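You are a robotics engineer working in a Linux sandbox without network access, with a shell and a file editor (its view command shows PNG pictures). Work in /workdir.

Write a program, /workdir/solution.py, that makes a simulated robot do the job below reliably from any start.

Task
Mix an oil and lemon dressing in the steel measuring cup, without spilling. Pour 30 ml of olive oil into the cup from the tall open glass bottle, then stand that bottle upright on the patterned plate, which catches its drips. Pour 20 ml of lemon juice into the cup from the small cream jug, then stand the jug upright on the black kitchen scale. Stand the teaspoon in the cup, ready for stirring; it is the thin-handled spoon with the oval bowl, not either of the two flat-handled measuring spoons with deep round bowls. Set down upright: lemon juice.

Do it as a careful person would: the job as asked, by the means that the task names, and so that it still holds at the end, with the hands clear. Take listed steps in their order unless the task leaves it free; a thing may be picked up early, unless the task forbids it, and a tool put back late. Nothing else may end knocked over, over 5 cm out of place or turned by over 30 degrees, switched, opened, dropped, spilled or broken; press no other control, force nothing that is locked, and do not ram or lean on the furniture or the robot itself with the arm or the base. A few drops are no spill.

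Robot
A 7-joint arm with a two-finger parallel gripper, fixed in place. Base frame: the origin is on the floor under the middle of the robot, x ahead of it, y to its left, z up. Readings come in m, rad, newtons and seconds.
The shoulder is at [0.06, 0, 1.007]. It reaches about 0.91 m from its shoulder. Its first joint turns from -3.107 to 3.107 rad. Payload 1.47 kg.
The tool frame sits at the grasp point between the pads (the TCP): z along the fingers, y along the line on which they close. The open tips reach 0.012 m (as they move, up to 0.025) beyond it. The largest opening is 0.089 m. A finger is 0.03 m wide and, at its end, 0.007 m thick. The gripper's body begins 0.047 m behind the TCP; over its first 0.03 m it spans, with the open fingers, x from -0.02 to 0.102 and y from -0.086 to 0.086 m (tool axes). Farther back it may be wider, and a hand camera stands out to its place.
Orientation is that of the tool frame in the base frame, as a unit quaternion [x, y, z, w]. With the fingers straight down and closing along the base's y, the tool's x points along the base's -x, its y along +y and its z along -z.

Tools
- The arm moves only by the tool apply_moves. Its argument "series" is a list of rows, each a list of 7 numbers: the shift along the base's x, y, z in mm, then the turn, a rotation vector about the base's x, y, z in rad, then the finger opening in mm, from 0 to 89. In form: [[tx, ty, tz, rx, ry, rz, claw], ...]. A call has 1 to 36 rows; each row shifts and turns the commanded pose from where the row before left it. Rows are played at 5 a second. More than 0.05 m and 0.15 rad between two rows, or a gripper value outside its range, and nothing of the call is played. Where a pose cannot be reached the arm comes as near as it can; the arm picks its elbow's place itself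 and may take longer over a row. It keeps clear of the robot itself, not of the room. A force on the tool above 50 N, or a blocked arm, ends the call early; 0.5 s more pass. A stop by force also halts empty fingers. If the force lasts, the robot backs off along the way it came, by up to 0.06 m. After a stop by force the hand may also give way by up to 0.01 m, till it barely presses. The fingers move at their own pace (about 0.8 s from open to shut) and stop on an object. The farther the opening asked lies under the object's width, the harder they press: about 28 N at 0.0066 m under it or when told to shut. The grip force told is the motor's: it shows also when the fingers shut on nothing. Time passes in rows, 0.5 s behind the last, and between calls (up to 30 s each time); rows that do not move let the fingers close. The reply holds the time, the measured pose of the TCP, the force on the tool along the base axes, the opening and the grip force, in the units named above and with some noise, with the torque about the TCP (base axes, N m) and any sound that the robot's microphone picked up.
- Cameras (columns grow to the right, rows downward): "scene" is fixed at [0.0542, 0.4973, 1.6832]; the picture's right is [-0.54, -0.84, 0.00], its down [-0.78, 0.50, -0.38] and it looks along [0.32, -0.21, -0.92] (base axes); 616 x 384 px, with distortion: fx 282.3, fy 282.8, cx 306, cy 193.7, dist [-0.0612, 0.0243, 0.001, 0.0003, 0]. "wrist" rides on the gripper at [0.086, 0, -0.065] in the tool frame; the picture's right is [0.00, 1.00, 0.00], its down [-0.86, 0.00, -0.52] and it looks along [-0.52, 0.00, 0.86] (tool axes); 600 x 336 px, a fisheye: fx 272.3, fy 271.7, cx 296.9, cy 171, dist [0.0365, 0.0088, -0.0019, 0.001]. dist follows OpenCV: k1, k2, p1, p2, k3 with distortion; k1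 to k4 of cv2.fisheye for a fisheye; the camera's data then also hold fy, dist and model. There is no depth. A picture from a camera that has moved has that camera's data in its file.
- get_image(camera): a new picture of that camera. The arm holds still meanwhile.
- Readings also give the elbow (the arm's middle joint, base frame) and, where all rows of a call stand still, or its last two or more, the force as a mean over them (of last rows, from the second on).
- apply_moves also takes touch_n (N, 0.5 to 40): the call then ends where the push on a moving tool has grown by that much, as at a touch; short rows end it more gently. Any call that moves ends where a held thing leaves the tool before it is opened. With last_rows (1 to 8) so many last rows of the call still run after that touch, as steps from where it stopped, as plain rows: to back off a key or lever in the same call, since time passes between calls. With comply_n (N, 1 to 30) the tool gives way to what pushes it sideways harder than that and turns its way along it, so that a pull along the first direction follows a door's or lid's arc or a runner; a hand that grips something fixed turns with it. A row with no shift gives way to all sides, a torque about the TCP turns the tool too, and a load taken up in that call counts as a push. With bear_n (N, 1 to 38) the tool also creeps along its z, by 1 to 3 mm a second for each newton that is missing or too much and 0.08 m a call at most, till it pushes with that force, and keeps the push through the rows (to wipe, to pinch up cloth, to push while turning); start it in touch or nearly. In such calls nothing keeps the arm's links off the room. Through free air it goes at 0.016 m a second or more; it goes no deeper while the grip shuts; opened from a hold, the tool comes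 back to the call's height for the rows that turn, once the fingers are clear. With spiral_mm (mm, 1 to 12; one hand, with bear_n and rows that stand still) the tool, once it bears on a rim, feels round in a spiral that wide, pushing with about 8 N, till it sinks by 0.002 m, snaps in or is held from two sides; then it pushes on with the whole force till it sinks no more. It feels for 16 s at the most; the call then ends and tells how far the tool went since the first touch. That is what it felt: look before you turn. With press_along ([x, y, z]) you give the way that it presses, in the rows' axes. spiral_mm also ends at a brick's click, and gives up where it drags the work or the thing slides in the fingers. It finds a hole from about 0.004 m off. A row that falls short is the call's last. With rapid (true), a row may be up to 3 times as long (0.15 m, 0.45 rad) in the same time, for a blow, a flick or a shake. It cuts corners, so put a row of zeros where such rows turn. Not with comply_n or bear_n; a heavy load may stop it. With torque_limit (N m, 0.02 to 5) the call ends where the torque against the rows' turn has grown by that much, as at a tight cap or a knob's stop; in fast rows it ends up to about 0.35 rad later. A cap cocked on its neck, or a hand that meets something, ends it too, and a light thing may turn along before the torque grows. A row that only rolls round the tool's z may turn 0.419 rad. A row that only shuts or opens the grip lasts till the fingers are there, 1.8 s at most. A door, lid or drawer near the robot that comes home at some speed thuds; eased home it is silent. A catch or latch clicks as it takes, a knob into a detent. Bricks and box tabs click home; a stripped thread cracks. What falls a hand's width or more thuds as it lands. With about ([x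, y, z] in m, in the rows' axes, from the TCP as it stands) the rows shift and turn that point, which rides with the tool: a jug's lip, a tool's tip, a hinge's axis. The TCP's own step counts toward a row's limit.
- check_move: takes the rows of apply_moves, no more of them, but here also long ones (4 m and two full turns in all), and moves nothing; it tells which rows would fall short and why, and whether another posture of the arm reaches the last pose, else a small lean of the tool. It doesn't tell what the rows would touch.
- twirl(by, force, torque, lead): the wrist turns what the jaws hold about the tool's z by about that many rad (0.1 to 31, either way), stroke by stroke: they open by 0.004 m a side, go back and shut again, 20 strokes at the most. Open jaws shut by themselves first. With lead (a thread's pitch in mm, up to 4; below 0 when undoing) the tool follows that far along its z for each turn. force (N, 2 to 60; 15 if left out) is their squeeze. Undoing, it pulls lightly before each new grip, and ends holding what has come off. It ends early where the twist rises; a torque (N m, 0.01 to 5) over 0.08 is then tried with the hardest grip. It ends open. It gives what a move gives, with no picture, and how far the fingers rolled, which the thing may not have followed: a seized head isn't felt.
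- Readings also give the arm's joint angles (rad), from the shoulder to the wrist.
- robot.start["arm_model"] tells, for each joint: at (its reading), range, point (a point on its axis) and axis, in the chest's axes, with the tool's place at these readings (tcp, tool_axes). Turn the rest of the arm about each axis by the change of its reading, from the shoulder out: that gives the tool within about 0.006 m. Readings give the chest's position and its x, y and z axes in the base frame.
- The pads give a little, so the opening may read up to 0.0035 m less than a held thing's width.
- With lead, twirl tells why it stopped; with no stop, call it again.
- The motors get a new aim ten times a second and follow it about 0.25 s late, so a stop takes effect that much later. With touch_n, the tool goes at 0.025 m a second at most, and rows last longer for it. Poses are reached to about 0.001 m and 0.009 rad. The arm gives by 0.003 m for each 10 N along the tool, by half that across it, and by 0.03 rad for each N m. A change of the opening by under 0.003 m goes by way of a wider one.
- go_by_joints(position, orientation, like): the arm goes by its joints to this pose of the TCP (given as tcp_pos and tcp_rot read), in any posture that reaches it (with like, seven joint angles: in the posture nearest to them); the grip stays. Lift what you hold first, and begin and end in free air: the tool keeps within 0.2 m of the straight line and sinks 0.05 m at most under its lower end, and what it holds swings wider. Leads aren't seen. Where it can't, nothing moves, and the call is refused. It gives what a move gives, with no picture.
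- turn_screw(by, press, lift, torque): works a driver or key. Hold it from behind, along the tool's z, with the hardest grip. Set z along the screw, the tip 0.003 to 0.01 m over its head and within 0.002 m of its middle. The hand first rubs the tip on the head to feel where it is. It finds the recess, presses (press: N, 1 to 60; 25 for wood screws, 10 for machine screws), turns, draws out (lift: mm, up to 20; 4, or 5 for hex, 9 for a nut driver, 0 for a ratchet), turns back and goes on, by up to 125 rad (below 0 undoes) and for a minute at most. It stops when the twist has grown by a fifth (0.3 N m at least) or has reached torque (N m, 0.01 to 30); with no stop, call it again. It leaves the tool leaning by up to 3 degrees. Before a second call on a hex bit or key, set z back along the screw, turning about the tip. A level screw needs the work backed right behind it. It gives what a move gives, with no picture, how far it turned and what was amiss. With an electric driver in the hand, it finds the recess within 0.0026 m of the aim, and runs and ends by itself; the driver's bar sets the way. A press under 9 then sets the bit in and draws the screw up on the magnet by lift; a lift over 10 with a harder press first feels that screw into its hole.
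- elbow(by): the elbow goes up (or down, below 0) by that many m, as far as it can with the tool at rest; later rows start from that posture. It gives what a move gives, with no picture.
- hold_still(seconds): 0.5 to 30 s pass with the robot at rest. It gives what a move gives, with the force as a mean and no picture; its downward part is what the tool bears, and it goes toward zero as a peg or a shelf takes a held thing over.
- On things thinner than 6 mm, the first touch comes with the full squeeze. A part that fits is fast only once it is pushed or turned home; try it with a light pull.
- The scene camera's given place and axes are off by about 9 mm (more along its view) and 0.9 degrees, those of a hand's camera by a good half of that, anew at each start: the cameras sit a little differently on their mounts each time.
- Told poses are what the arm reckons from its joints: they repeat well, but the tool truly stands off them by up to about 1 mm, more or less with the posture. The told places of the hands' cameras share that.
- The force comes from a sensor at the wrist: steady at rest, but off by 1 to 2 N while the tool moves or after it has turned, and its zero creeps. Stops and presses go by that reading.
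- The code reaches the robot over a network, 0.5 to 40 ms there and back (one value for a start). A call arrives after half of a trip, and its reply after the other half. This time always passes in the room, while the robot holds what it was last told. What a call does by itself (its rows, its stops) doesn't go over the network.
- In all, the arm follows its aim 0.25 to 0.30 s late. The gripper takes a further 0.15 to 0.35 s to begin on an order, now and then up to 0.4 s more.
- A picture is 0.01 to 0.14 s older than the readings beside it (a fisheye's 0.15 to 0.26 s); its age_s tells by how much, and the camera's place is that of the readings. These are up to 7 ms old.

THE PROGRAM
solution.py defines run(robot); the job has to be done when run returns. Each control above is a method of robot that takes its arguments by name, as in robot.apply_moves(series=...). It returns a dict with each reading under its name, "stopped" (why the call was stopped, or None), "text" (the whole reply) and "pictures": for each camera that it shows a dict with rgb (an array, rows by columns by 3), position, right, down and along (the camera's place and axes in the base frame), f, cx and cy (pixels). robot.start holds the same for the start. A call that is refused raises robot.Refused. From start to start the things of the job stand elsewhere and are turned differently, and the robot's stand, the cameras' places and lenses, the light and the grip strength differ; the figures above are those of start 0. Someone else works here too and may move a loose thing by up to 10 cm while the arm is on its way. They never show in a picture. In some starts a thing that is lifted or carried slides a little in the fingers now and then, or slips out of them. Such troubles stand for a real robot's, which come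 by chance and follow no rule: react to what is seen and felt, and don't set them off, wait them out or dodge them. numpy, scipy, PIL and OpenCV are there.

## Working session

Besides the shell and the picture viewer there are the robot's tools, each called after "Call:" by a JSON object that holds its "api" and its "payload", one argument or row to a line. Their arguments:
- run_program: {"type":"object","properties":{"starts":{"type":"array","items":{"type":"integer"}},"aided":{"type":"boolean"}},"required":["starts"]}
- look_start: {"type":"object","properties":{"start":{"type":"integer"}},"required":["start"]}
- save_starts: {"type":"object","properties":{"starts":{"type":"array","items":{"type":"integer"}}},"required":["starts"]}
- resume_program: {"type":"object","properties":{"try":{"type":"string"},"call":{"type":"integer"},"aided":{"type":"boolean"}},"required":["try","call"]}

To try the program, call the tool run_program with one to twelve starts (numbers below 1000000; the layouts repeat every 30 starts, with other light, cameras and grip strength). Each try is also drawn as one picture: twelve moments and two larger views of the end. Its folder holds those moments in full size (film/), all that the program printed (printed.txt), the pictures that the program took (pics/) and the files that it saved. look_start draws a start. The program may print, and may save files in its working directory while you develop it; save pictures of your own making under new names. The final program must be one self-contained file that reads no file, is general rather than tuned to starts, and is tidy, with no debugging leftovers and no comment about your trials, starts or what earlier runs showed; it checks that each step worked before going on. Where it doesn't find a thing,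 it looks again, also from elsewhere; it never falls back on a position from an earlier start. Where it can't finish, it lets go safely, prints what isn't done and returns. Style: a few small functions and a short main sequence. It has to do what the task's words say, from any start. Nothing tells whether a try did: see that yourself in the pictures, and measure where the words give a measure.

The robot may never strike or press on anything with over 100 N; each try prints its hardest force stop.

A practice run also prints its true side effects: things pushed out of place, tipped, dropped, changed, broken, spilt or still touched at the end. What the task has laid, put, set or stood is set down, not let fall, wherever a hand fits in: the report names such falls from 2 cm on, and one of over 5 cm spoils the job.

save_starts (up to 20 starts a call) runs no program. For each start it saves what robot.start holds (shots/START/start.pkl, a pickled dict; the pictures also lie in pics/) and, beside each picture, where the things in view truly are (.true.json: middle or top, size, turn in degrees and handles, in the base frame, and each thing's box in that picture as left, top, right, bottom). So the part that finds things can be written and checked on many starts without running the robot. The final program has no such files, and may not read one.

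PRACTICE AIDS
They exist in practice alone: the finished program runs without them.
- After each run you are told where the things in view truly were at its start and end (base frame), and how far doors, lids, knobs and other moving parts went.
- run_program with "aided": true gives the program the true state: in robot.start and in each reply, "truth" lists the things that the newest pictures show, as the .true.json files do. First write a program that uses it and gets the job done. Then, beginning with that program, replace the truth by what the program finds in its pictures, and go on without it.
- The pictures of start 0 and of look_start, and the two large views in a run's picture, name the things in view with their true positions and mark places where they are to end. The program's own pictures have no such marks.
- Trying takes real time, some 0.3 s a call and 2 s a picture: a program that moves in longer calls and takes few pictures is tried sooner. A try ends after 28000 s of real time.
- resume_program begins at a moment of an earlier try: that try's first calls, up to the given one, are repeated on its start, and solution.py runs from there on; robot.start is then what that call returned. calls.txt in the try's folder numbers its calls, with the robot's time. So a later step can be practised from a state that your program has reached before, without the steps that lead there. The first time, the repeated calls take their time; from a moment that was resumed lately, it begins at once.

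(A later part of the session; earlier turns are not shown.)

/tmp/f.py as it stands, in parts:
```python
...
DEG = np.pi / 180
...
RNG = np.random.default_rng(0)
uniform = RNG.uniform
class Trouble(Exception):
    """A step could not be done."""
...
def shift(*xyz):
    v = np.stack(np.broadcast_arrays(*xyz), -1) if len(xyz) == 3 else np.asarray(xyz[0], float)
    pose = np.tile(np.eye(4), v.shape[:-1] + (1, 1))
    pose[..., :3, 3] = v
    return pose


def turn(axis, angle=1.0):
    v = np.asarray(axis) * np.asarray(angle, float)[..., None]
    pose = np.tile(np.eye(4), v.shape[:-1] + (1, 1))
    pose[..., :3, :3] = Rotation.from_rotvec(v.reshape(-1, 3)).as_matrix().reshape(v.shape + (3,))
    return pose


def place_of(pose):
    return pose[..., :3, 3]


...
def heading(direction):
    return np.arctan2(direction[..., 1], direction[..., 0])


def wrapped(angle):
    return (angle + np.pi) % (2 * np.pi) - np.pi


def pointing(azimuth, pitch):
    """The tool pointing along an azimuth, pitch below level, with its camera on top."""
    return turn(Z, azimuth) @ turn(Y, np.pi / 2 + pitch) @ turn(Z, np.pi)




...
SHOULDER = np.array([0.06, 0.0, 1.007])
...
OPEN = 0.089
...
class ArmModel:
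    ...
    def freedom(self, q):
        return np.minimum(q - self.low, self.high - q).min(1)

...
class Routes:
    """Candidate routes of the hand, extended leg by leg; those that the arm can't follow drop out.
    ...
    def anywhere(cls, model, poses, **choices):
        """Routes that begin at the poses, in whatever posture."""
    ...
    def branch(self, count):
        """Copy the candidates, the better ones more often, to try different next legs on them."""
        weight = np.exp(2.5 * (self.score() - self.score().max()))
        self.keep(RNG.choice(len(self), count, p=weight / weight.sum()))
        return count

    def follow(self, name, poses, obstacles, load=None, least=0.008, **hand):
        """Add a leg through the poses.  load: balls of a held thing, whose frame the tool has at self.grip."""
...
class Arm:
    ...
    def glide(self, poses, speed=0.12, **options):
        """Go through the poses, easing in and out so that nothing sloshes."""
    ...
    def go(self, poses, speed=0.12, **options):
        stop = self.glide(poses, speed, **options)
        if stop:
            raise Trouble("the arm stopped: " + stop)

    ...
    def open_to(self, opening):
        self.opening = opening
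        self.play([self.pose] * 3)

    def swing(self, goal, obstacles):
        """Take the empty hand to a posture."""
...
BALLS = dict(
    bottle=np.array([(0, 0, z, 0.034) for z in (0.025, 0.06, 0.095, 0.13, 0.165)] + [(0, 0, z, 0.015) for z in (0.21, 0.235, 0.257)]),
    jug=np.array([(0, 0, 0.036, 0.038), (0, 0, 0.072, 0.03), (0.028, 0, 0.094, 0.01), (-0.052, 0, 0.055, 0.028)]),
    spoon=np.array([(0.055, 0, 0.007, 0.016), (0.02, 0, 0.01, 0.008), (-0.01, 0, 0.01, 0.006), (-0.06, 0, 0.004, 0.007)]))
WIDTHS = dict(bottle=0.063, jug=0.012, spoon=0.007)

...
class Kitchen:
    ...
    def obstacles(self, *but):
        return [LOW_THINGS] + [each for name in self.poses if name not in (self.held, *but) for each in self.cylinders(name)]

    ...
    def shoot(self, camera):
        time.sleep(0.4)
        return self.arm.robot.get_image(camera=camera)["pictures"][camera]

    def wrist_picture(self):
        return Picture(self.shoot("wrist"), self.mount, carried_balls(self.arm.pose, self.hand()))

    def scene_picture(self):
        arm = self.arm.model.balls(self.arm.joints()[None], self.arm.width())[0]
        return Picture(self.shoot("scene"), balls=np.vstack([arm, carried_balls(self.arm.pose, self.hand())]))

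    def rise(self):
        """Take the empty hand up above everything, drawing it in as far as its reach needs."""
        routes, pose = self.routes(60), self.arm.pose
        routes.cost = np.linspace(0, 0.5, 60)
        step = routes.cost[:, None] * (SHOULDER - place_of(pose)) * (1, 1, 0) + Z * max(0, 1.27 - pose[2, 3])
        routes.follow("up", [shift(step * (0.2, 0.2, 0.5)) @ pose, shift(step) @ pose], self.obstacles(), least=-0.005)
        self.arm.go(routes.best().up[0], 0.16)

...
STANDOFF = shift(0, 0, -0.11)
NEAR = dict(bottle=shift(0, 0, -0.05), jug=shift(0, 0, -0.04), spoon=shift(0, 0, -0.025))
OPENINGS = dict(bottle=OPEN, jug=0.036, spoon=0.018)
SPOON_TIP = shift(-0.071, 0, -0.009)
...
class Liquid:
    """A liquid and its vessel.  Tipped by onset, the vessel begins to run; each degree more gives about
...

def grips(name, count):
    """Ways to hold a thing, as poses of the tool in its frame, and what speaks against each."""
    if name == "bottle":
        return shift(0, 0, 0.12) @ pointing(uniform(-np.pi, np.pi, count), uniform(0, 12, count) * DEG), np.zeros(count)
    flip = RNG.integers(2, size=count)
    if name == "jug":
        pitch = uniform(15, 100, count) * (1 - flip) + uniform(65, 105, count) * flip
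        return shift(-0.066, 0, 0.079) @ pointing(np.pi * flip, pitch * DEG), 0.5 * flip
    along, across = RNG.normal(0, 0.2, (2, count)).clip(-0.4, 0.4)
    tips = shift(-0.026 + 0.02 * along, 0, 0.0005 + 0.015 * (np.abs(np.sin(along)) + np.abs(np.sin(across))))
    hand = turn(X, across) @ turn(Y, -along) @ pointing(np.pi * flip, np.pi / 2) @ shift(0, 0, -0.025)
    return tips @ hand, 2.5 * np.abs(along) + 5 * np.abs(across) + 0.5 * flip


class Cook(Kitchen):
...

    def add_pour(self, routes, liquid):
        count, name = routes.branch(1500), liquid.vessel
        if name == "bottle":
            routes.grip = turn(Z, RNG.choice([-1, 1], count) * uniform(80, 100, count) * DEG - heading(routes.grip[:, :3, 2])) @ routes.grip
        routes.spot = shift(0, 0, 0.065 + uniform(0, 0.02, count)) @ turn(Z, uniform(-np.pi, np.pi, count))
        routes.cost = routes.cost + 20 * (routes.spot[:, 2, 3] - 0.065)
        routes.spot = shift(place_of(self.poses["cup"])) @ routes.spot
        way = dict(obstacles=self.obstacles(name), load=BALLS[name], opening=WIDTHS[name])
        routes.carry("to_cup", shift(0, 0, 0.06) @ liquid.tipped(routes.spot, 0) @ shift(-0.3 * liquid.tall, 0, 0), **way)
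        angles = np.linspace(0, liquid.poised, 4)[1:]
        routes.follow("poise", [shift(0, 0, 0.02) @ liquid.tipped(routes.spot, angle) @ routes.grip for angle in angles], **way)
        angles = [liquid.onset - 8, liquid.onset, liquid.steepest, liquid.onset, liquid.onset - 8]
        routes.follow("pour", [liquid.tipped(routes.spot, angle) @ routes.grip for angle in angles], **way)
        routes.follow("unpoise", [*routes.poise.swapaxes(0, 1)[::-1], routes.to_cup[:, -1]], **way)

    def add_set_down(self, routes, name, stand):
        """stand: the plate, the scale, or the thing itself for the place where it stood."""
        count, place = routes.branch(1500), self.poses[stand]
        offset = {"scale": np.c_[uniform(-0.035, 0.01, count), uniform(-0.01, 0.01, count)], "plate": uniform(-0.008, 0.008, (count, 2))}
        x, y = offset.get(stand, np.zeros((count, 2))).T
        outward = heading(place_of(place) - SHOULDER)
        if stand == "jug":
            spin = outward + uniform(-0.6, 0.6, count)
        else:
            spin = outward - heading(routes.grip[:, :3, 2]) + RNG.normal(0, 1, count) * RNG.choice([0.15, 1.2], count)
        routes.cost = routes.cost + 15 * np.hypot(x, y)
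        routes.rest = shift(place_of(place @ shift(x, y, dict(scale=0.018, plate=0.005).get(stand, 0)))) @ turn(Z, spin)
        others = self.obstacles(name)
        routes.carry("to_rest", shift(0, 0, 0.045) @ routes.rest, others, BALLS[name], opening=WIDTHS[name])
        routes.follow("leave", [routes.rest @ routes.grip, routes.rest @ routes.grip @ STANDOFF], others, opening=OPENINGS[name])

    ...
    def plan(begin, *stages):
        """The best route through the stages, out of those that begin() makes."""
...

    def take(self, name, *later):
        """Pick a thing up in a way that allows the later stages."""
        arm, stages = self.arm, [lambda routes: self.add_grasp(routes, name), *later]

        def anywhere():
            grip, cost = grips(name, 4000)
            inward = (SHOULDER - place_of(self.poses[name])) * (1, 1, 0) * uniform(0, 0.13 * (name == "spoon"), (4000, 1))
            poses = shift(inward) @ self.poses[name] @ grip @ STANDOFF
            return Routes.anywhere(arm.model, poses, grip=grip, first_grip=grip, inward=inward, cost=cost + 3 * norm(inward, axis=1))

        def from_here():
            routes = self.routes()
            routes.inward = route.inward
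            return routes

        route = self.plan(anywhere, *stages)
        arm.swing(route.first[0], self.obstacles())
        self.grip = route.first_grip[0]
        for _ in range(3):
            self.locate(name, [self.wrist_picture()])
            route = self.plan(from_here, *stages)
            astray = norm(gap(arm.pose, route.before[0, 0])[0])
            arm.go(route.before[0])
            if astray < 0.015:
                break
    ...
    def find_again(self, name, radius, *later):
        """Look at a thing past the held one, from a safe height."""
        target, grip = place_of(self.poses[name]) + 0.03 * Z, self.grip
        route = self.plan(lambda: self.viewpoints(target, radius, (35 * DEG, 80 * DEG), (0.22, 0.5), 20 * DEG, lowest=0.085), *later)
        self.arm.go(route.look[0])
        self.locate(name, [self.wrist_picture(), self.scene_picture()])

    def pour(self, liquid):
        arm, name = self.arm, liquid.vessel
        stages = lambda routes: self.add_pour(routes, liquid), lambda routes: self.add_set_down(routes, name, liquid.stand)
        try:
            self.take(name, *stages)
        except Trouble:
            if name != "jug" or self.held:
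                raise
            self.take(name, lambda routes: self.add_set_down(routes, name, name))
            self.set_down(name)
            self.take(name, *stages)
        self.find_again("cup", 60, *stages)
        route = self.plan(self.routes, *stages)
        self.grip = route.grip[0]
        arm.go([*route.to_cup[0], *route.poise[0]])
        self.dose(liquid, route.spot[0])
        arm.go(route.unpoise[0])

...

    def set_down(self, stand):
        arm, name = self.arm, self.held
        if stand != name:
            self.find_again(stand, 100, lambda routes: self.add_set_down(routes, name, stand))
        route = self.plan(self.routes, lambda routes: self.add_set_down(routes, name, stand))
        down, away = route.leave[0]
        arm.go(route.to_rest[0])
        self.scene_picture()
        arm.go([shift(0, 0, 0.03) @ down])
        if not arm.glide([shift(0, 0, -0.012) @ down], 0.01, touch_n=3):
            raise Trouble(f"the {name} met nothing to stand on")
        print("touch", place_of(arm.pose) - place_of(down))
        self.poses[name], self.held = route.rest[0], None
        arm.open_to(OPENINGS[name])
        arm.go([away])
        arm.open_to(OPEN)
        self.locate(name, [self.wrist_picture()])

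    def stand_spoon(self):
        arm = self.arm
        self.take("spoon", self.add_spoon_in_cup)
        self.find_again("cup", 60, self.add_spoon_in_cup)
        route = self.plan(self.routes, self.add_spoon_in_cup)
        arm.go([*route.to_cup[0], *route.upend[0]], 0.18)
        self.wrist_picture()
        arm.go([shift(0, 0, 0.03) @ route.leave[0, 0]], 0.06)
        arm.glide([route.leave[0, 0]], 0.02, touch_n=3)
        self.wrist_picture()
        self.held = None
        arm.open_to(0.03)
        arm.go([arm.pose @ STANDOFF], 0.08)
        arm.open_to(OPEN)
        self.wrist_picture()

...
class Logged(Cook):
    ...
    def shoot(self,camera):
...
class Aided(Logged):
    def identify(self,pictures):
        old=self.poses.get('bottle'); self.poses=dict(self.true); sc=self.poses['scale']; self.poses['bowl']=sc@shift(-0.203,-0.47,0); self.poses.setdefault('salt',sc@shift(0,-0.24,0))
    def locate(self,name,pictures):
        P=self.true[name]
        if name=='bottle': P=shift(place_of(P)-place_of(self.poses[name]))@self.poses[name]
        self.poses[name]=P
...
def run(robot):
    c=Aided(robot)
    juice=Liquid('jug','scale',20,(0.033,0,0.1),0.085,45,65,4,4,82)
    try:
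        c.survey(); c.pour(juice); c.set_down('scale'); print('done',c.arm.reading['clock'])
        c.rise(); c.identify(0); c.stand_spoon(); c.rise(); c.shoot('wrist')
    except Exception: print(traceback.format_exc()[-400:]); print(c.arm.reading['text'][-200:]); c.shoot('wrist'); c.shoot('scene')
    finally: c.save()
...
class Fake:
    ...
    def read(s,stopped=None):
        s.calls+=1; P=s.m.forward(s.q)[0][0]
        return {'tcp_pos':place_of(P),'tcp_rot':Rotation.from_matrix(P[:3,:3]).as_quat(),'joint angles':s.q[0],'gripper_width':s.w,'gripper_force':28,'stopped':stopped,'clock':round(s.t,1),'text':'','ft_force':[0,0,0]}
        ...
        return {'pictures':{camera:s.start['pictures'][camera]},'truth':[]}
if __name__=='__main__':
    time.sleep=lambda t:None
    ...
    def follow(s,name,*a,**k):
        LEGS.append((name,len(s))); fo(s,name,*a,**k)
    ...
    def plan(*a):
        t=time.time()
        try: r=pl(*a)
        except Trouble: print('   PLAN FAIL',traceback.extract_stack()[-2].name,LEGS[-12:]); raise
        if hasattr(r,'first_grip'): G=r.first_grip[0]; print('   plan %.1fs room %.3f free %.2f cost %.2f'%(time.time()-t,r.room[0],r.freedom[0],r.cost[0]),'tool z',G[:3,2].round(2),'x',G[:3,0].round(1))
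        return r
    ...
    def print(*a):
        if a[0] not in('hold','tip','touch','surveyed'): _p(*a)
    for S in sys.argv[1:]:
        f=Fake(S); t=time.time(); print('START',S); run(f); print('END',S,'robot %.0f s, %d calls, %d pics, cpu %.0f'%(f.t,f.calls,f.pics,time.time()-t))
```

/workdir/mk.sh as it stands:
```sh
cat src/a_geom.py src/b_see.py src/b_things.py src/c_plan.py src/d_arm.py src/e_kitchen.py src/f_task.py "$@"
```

View /workdir/runs/010_start0/film.png

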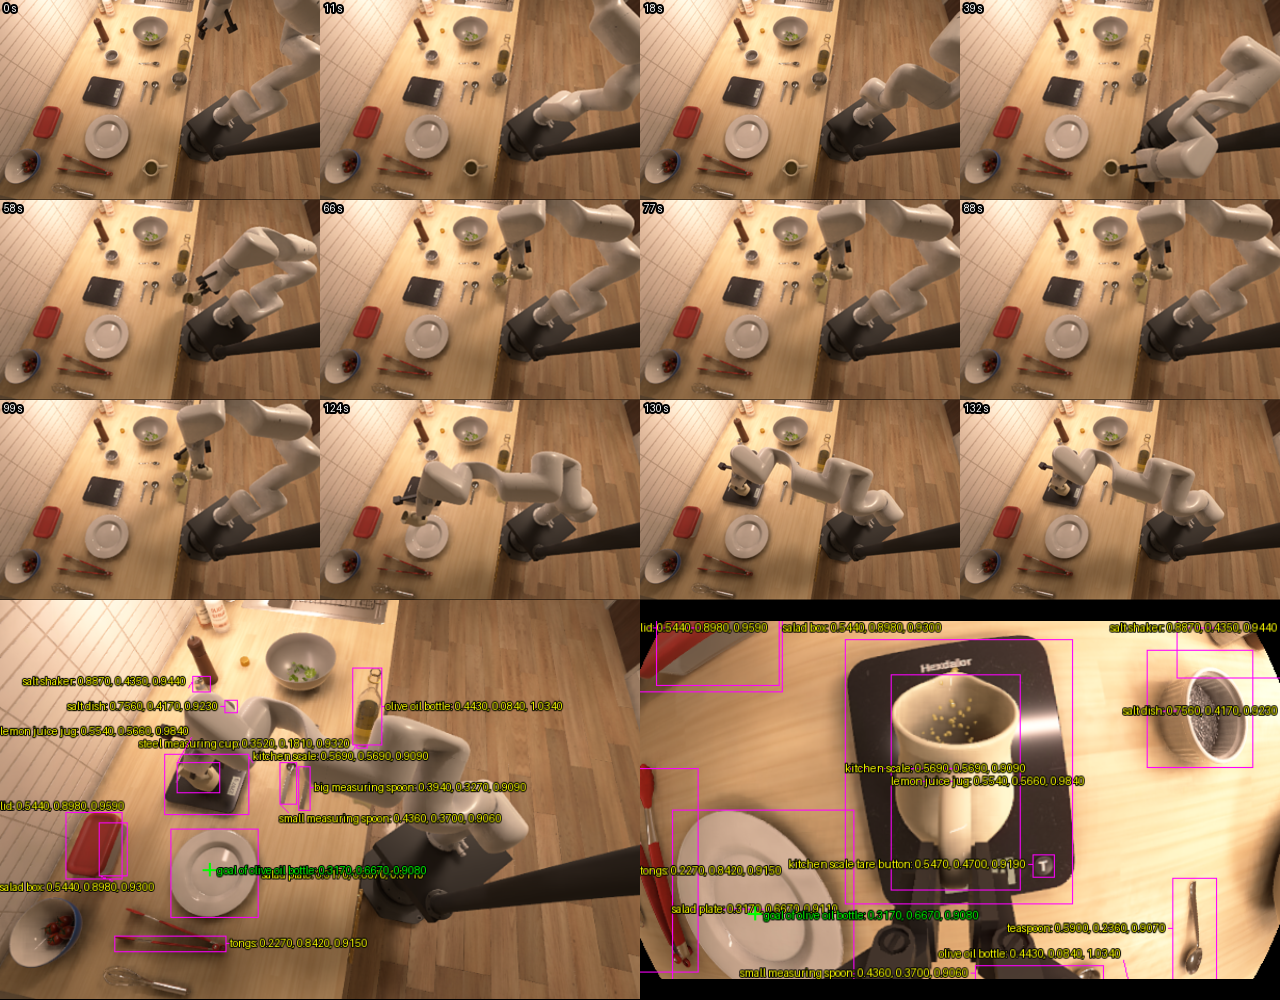

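```bash
cd /workdir; python3 - <<'E'
s=open('src/f_task.py').read()
old=s[s.index('    if name == "jug":\n        pitch'):s.index('    along, across = RNG')]
new='''    if name == "jug":
        aside, pitch = uniform(-12, 8, count) * DEG, uniform(5, 26, count) * DEG
        return shift(0, 0, 0.059) @ pointing((np.pi / 2 + aside) * (2 * flip - 1), pitch), 2 * np.abs(aside) + 1.5 * pitch
'''
s=s.replace(old,new)
s=s.replace("jug=shift(0, 0, -0.04)","jug=shift(0, 0, -0.05)").replace("jug=0.036,","jug=OPEN,")
s=s.replace("0.065 + uniform(0, 0.02, count)","0.065 + uniform(0, 0.03, count)")
open('src/f_task.py','w').write(s)
s=open('src/e_kitchen.py').read()
s=s.replace("jug=0.012, spoon","jug=0.074, spoon")
open('src/e_kitchen.py','w').write(s)
E
cat > /tmp/sp.py <<'E'
S0=open('/tmp/f.py').read()
exec(S0[:S0.index("    for S in sys.argv[1:]:")].replace("__name__=='__main__'","True"))
for S in [s for s in range(30) if s!=28][int(sys.argv[1])::2]:
    f=Fake(S); c=Aided(f); c.identify(0); c.poses['bottle']=c.true['bottle']=c.poses['plate']
    juice=Liquid('jug','scale',20,(0.033,0,0.1),0.085,45,65,4,4,80)
    print('START',S,'%.3f'%norm((place_of(c.poses['jug'])-SHOULDER)[:2]),round(wrapped(heading(c.poses['jug'][:3,0])-heading(place_of(c.poses['jug'])-SHOULDER))/DEG))
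    try: c.take('jug',lambda r:c.add_pour(r,juice),lambda r:c.add_set_down(r,'jug','scale'))
    except Trouble as e: pass
E
sh mk.sh dev/log.py dev/e6.py dev/fake.py > /tmp/f.py
(OMP_NUM_THREADS=1 python3 /tmp/sp.py 0 > /tmp/fa.txt 2>&1 &) ; OMP_NUM_THREADS=1 timeout 570 python3 /tmp/sp.py 1 > /tmp/fb.txt 2>&1; sleep 15; cat /tmp/fa.txt /tmp/fb.txt | cut -c1-250 
```

```text
START 0 0.552 -26
   plan 3.9s room 0.030 free 0.68 cost 1.99 tool z [ 0.04  0.91 -0.41] x [0.  0.4 0.9]
START 2 0.380 -148
   PLAN FAIL take [('before', 1885), ('grasp', 872), ('lift', 605), ('to_cup', 1500), ('poise', 609), ('pour', 181), ('before', 1869), ('grasp', 872), ('lift', 593), ('to_cup', 1500), ('poise', 659), ('pour', 193)]
START 4 0.414 57
   PLAN FAIL take [('to_cup', 1500), ('poise', 609), ('pour', 181), ('before', 1869), ('grasp', 872), ('lift', 593), ('to_cup', 1500), ('poise', 659), ('pour', 193), ('before', 711), ('before', 645), ('before', 727)]
START 6 0.426 11
   plan 3.6s room 0.030 free 0.56 cost 2.03 tool z [ 0.01  0.91 -0.41] x [0.  0.4 0.9]
START 8 0.481 -71
   plan 2.8s room 0.030 free 0.29 cost 2.21 tool z [ 0.01  0.92 -0.39] x [0.  0.4 0.9]
START 10 0.396 -86
   PLAN FAIL take [('before', 1), ('grasp', 1), ('lift', 1), ('to_cup', 1500), ('poise', 650), ('pour', 483), ('unpoise', 75), ('to_rest', 1500), ('leave', 50), ('before', 2), ('before', 7), ('before', 7)]
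START 12 0.370 16
   plan 3.9s room 0.030 free 0.44 cost 2.02 tool z [ 0.01 -0.91 -0.42] x [ 0.  -0.4  0.9]
START 14 0.428 -16
   plan 3.3s room 0.030 free 0.53 cost 2.04 tool z [ 0.02  0.91 -0.42] x [0.  0.4 0.9]
START 16 0.355 -82
   PLAN FAIL take [('before', 1), ('grasp', 1), ('lift', 1), ('to_cup', 1500), ('poise', 481), ('pour', 457), ('unpoise', 55), ('to_rest', 1500), ('leave', 870), ('before', 5), ('before', 4), ('before', 2)]
START 18 0.462 -126
   plan 4.3s room 0.020 free 0.29 cost 2.80 tool z [ 0.05  0.96 -0.27] x [0.  0.3 1. ]
START 20 0.481 77
   plan 5.0s room 0.030 free 0.28 cost 2.11 tool z [ 0.02 -0.9  -0.43] x [ 0.  -0.4  0.9]
START 22 0.495 -124
   PLAN FAIL take [('to_rest', 1500), ('leave', 903), ('before', 1389), ('grasp', 6), ('lift', 4), ('to_cup', 1500), ('before', 1384), ('grasp', 6), ('lift', 1), ('before', 1436), ('grasp', 17), ('lift', 3)]
START 24 0.447 -55
   plan 5.4s room 0.030 free 0.25 cost 2.18 tool z [ 0.01  0.91 -0.41] x [0.  0.4 0.9]
START 26 0.443 106
   plan 4.6s room 0.030 free 0.35 cost 2.16 tool z [ 0.11 -0.9  -0.42] x [ 0.1 -0.4  0.9]
START 29 0.355 72
   PLAN FAIL take [('to_cup', 1500), ('poise', 217), ('pour', 217), ('unpoise', 97), ('to_rest', 1500), ('leave', 559), ('before', 78), ('grasp', 3), ('before', 85), ('grasp', 5), ('before', 79), ('grasp', 7)]
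START 1 0.271 -25
   plan 3.8s room 0.030 free 0.42 cost 2.05 tool z [ 0.02 -0.91 -0.4 ] x [ 0.  -0.4  0.9]
START 3 0.612 -6
   plan 3.1s room 0.030 free 0.57 cost 2.44 tool z [ 0.19  0.89 -0.41] x [0.1 0.4 0.9]
START 5 0.393 44
   PLAN FAIL take [('before', 1), ('grasp', 1), ('lift', 1), ('to_cup', 1500), ('poise', 445), ('pour', 440), ('unpoise', 236), ('to_rest', 1500), ('leave', 690), ('before', 1378), ('before', 1377), ('before', 1355)]
START 7 0.396 49
   plan 2.7s room 0.030 free 0.34 cost 2.09 tool z [ 0.   -0.91 -0.42] x [ 0.  -0.4  0.9]
START 9 0.427 83
   PLAN FAIL take [('unpoise', 42), ('to_rest', 1500), ('leave', 519), ('before', 24), ('grasp', 1), ('lift', 1), ('to_cup', 1500), ('poise', 179), ('pour', 135), ('before', 24), ('grasp', 1), ('before', 30)]
START 11 0.566 -125
   PLAN FAIL take [('before', 1431), ('grasp', 29), ('lift', 6), ('to_cup', 1500), ('poise', 498), ('pour', 111), ('before', 1399), ('grasp', 28), ('lift', 10), ('to_cup', 1500), ('poise', 438), ('pour', 150)]
START 13 0.527 -154
   plan 3.8s room 0.022 free 0.34 cost 2.26 tool z [ 0.01  0.96 -0.29] x [0.  0.3 1. ]
START 15 0.390 171
   plan 3.7s room 0.026 free 0.43 cost 2.15 tool z [ 0.02 -0.95 -0.32] x [ 0.  -0.3  0.9]
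START 17 0.376 140
   plan 3.4s room 0.030 free 0.10 cost 2.34 tool z [ 0.05  0.91 -0.41] x [0.  0.4 0.9]
START 19 0.461 -106
   plan 3.6s room 0.030 free 0.32 cost 3.56 tool z [ 0.18  0.9  -0.39] x [0.1 0.4 0.9]
START 21 0.454 108
   plan 4.9s room 0.030 free 0.37 cost 2.11 tool z [ 0.04 -0.9  -0.43] x [ 0.  -0.4  0.9]
START 23 0.428 109
   plan 4.0s room 0.030 free 0.37 cost 2.14 tool z [ 0.09 -0.9  -0.43] x [ 0.  -0.4  0.9]
START 25 0.409 82
   PLAN FAIL take [('before', 1), ('grasp', 1), ('lift', 1), ('to_cup', 1500), ('poise', 350), ('pour', 283), ('unpoise', 33), ('to_rest', 1500), ('leave', 203), ('before', 19), ('before', 21), ('before', 17)]
START 27 0.405 -166
   PLAN FAIL take [('before', 1959), ('grasp', 401), ('lift', 275), ('to_cup', 1500), ('poise', 647), ('pour', 165), ('before', 1953), ('grasp', 415), ('lift', 300), ('to_cup', 1500), ('poise', 598), ('pour', 132)]
```

```bash
cd /workdir; python3 - <<'E'
s=open('src/f_task.py').read()
old=s[s.index('def grips('):s.index('    def add_pour')]
new='''def round_the_bottle(count):
    """Ways to hold a thing, as poses of the tool in its frame, and what speaks against each."""
    return shift(0, 0, 0.12) @ pointing(uniform(-np.pi, np.pi, count), uniform(0, 12, count) * DEG), np.zeros(count)


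def through_the_handle(count):
    aside, pitch = uniform(-12, 8, count) * DEG, uniform(8, 26, count) * DEG
    return shift(0, 0, 0.059) @ pointing((np.pi / 2 + aside) * RNG.choice([-1, 1], count), pitch), 2 * np.abs(aside) + 1.5 * pitch


def over_the_rim(count):
    aside = uniform(-40, 40, count) * DEG
    return shift(0, 0, 0.07) @ pointing(aside + np.pi * RNG.integers(2, size=count), np.pi / 2), 0.5 * np.abs(aside)


def across_the_spoon(count):
    (along, across), flip = RNG.normal(0, 0.2, (2, count)).clip(-0.4, 0.4), RNG.integers(2, size=count)
    tips = shift(-0.026 + 0.02 * along, 0, 0.0005 + 0.015 * (np.abs(np.sin(along)) + np.abs(np.sin(across))))
    hand = turn(X, across) @ turn(Y, -along) @ pointing(np.pi * flip, np.pi / 2) @ shift(0, 0, -0.025)
    return tips @ hand, 2.5 * np.abs(along) + 10 * np.abs(across) + 0.5 * flip


GRIPS = dict(bottle=round_the_bottle, jug=through_the_handle, spoon=across_the_spoon)


class Cook(Kitchen):
    """The add_ methods each extend routes by a stage of the job; the others do the job."""

    def approaches(self, name, grips, spin=0.0, count=4000):
        """Routes that begin before a thing, in any posture.  spin: as if it were turned by up to so much."""
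        grip, cost = grips(count)
        thing = self.poses[name] @ turn(Z, uniform(-spin, spin, count))
        aside = (SHOULDER - place_of(thing)) * (1, 1, 0) * uniform(0, 0.13 * (name == "spoon"), (count, 1))
        aside[:, 2] = uniform(0, 0.04 * (name == "jug"), count)
        return Routes.anywhere(self.arm.model, shift(aside) @ thing @ grip @ STANDOFF, thing=thing, grip=grip, first_grip=grip,
                               aside=aside, cost=cost + 3 * norm(aside, axis=1))

    def add_grasp(self, routes, name, lift=0.12):
        others = self.obstacles(name)
        routes.follow("before", [shift(routes.aside) @ routes.thing @ routes.grip @ STANDOFF], self.obstacles())
        goal, close = routes.thing @ routes.grip, dict(least=0.003, opening=OPENINGS[name], touching=self.obstacles())
        routes.follow("grasp", [goal @ NEAR[name], goal], others[name == "spoon":], **close)
        routes.follow("lift", [shift(lift / 4 * Z) @ routes.pose, shift(lift * Z + routes.aside * (1, 1, 0)) @ routes.pose], others[1:], **close)

    def add_turn(self, routes, goal):
        """Turn the jug where it stands, either way round."""
        count, begin = routes.branch(500), routes.pose @ inv(routes.grip)
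        spin = wrapped(heading(goal[:3, 0]) - heading(begin[:, :3, 0]))
        spin -= 2 * np.pi * np.sign(spin) * RNG.integers(2, size=count)
        others = self.obstacles("jug")
        routes.follow("to_rest", [begin @ turn(Z, spin * part) @ routes.grip for part in (0.33, 0.67, 1)], others[1:], BALLS["jug"], least=0.003)
        routes.follow("leave", [goal @ routes.grip, goal @ routes.grip @ STANDOFF], others)

'''
s=s.replace(old,new)
old=s[s.index('    def take('):s.index('        arm.swing(route.first[0]')]
new='''    def take(self, name, *later, grips=None, lift=0.12):
        """Pick a thing up in a way that allows the later stages."""
        arm, stages = self.arm, [lambda routes: self.add_grasp(routes, name, lift), *later]

        def from_here():
            routes = self.routes()
            routes.thing, routes.aside = self.poses[name][None], route.aside
            return routes

        route = self.plan(lambda: self.approaches(name, grips or GRIPS[name]), *stages)
'''
s=s.replace(old,new)
old=s[s.index('            self.take(name, lambda routes: self.add_set_down(routes, name, name))'):s.index('        self.find_again("cup", 60, *stages)')]
new='''            self.turn_jug(*stages)
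            self.take(name, *stages)
'''
s=s.replace(old,new)
s=s.replace('''    def pour(self''','''    def turn_jug(self, *later):
        """Turn the jug so that the hand can get at it from the side."""
        goal = self.plan(lambda: self.approaches("jug", through_the_handle, np.pi), lambda routes: self.add_grasp(routes, "jug"), *later).thing[0]
        self.take("jug", lambda routes: self.add_turn(routes, goal), grips=over_the_rim, lift=0.012)
        route = self.plan(self.routes, lambda routes: self.add_turn(routes, goal))
        self.arm.go(route.to_rest[0])
        self.wrist_picture()
        self.let_down(goal, *route.leave[0])

    def pour(self''')
old=s[s.index('    def set_down('):s.index('    def stand_spoon')]
new='''    def set_down(self, stand):
        arm, name = self.arm, self.held
        self.find_again(stand, 100, lambda routes: self.add_set_down(routes, name, stand))
        route = self.plan(self.routes, lambda routes: self.add_set_down(routes, name, stand))
        arm.go(route.to_rest[0])
        self.scene_picture()
        self.wrist_picture()
        arm.go([shift(0, 0, 0.03) @ route.leave[0, 0]])
        self.let_down(route.rest[0], *route.leave[0])

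    def let_down(self, rest, down, away):
        arm, name = self.arm, self.held
        if not arm.glide([shift(0, 0, -0.012) @ down], 0.01, touch_n=3):
            raise Trouble(f"the {name} met nothing to stand on")
        print("touch", place_of(arm.pose) - place_of(down))
        self.poses[name], self.held = rest, None
        arm.open_to(OPENINGS[name])
        arm.go([down, down @ NEAR[name]], 0.04)
        arm.go([away])
        self.locate(name, [self.wrist_picture()])

'''
s=s.replace(old,new)
old=s[s.index('        if stand == "jug":'):s.index('        routes.cost = routes.cost + 15')]
new='''        spin = outward - heading(routes.grip[:, :3, 2]) + RNG.normal(0, 1, count) * RNG.choice([0.15, 1.2], count)
'''
s=s.replace(old,new)
open('src/f_task.py','w').write(s)
s=open('dev/fake.py').read()
s=s.replace("print('   plan %.1fs room %.3f free %.2f cost %.2f'%(time.time()-t,r.room[0],r.freedom[0],r.cost[0])","print('   plan %.1fs free %.2f cost %.2f'%(time.time()-t,r.freedom[0],r.cost[0])").replace("LEGS[-12:]","LEGS[-7:]")
open('dev/fake.py','w').write(s)
s=open('dev/e6.py').read()
s=s.replace("        c.rise(); c.identify(0); c.stand_spoon(); c.rise(); c.shoot('wrist')\n","").replace("45,65,4,4,82","45,65,4,4,80")
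open('dev/e6.py','w').write(s)
E
sh mk.sh dev/log.py dev/e6.py dev/fake.py > /tmp/f.py
(OMP_NUM_THREADS=1 python3 /tmp/f.py 3 4 5 7 9 10 > /tmp/fa.txt 2>&1 &) ; OMP_NUM_THREADS=1 timeout 570 python3 /tmp/f.py 2 15 22 27 1 0 > /tmp/fb.txt 2>&1; sleep 15; cat /tmp/fa.txt /tmp/fb.txt | grep -v "^done"| grep -v "^ *~\|^$" | cut -c1-350 | grep -v "File\|self\.\|routes\.\|raise"; sh mk.sh dev/log.py dev/e6.py > solution.py
```

```text
START 3
   plan 4.1s free 0.53 cost 2.11 tool z [ 0.05  0.91 -0.4 ] x [0.  0.4 0.9]
END 3 robot 100 s, 50 calls, 22 pics, cpu 22
START 4
   plan 6.1s free 0.14 cost 2.86 tool z [ 0.18 -0.88 -0.44] x [ 0.1 -0.4  0.9]
END 4 robot 101 s, 51 calls, 22 pics, cpu 25
START 5
   plan 4.3s free 0.44 cost 2.32 tool z [ 0.1   0.9  -0.43] x [0.  0.4 0.9]
END 5 robot 103 s, 51 calls, 22 pics, cpu 19
START 7
   plan 4.7s free 0.33 cost 2.14 tool z [ 0.15  0.9  -0.4 ] x [0.1 0.4 0.9]
END 7 robot 103 s, 53 calls, 22 pics, cpu 23
START 9
   plan 4.4s free 0.21 cost 2.75 tool z [ 0.04 -0.9  -0.43] x [ 0.  -0.4  0.9]
END 9 robot 98 s, 49 calls, 22 pics, cpu 23
START 10
   PLAN FAIL take [('grasp', 4), ('before', 21), ('grasp', 6), ('lift', 1), ('to_cup', 1500), ('poise', 135), ('pour', 102)]
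   plan 4.8s free 0.47 cost 2.08 tool z [-0.    0.94 -0.35] x [-0.   0.4  0.9]
   plan 2.5s free 0.87 cost 0.11 tool z [ 0. -0. -1.] x [ 1. -0.  0.]
   plan 5.4s free 0.63 cost 2.13 tool z [ 0.06 -0.92 -0.4 ] x [ 0.  -0.4  0.9]
END 10 robot 122 s, 62 calls, 28 pics, cpu 38
START 2
   plan 4.1s free 0.12 cost 2.28 tool z [ 0.1   0.94 -0.32] x [0.  0.3 0.9]
   PLAN FAIL find_again [('unpoise', 21), ('to_rest', 1500), ('leave', 17), ('look', 376), ('look', 700), ('look', 700), ('look', 700)]
^^^^^^^^^^^^^^^^^^^^^^^^^^^^^^^^^
    try: r=pl(*a)
Trouble: the arm has no clear way
END 2 robot 82 s, 45 calls, 19 pics, cpu 18
START 15
   PLAN FAIL take [('pour', 144), ('before', 2000), ('grasp', 1168), ('lift', 816), ('to_cup', 1500), ('poise', 260), ('pour', 140)]
   plan 4.3s free 0.49 cost 2.24 tool z [ 0.07 -0.93 -0.36] x [ 0.  -0.4  0.9]
   plan 2.4s free 0.57 cost 0.14 tool z [ 0.  0. -1.] x [1. 0. 0.]
   plan 4.8s free 0.57 cost 2.23 tool z [ 0.18 -0.92 -0.35] x [ 0.1 -0.3  0.9]
END 15 robot 126 s, 62 calls, 28 pics, cpu 42
START 22
   PLAN FAIL take [('grasp', 21), ('lift', 5), ('to_cup', 1500), ('before', 1438), ('grasp', 22), ('lift', 5), ('to_cup', 1500)]
   plan 5.7s free 0.40 cost 2.05 tool z [ 0.06  0.9  -0.42] x [0.  0.4 0.9]
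   plan 2.4s free 0.83 cost 0.09 tool z [ 0. -0. -1.] x [ 1. -0.  0.]
   plan 6.3s free 0.41 cost 2.11 tool z [ 0.04  0.92 -0.39] x [0.  0.4 0.9]
END 22 robot 126 s, 65 calls, 28 pics, cpu 40
START 27
   PLAN FAIL take [('pour', 55), ('before', 2009), ('grasp', 1208), ('lift', 817), ('to_cup', 1500), ('poise', 239), ('pour', 51)]
   plan 5.5s free 0.50 cost 2.06 tool z [ 0.09 -0.9  -0.43] x [ 0.  -0.4  0.9]
   plan 2.1s free 0.56 cost 0.16 tool z [-0. -0. -1.] x [-1. -0.  0.]
   plan 4.3s free 0.38 cost 2.10 tool z [ 0.1  -0.91 -0.4 ] x [ 0.  -0.4  0.9]
END 27 robot 124 s, 63 calls, 28 pics, cpu 45
START 1
   plan 5.9s free 0.38 cost 2.05 tool z [ 0.04 -0.91 -0.42] x [ 0.  -0.4  0.9]
END 1 robot 98 s, 50 calls, 22 pics, cpu 26
START 0
   plan 4.5s free 0.23 cost 2.78 tool z [ 0.15  0.95 -0.27] x [0.  0.3 1. ]
   PLAN FAIL find_again [('to_cup', 1500), ('poise', 56), ('pour', 30), ('look', 700), ('to_cup', 1500), ('poise', 55), ('pour', 27)]
    try: r=pl(*a)
Trouble: the arm has no clear way
END 0 robot 31 s, 22 calls, 12 pics, cpu 14
```

```bash
cd /workdir; wc -l src/*.py dev/*.py; cat mk.sh
```

```text
   83 src/a_geom.py
  126 src/b_see.py
   18 src/b_things.py
  197 src/c_plan.py
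   71 src/d_arm.py
  105 src/e_kitchen.py
  250 src/f_task.py
  102 dev/base.py
    8 dev/cal0.py
   10 dev/cal1.py
   10 dev/cal2.py
   18 dev/cal3.py
  117 dev/common.py
   32 dev/e1.py
   27 dev/e2.py
   24 dev/e3.py
   35 dev/e4.py
   27 dev/e5.py
   24 dev/e6.py
   56 dev/fake.py
   10 dev/ih.py
   84 dev/kin.py
   26 dev/log.py
   28 dev/lv.py
   22 dev/lv2.py
   18 dev/lv3.py
   22 dev/lv4.py
    5 dev/offl.py
   20 dev/ov.py
    7 dev/sv.py
   17 dev/t_e4.py
   44 dev/vz.py
   11 dev/zc.py
 1654 total
cat src/a_geom.py src/b_see.py src/b_things.py src/c_plan.py src/d_arm.py src/e_kitchen.py src/f_task.py "$@"
```

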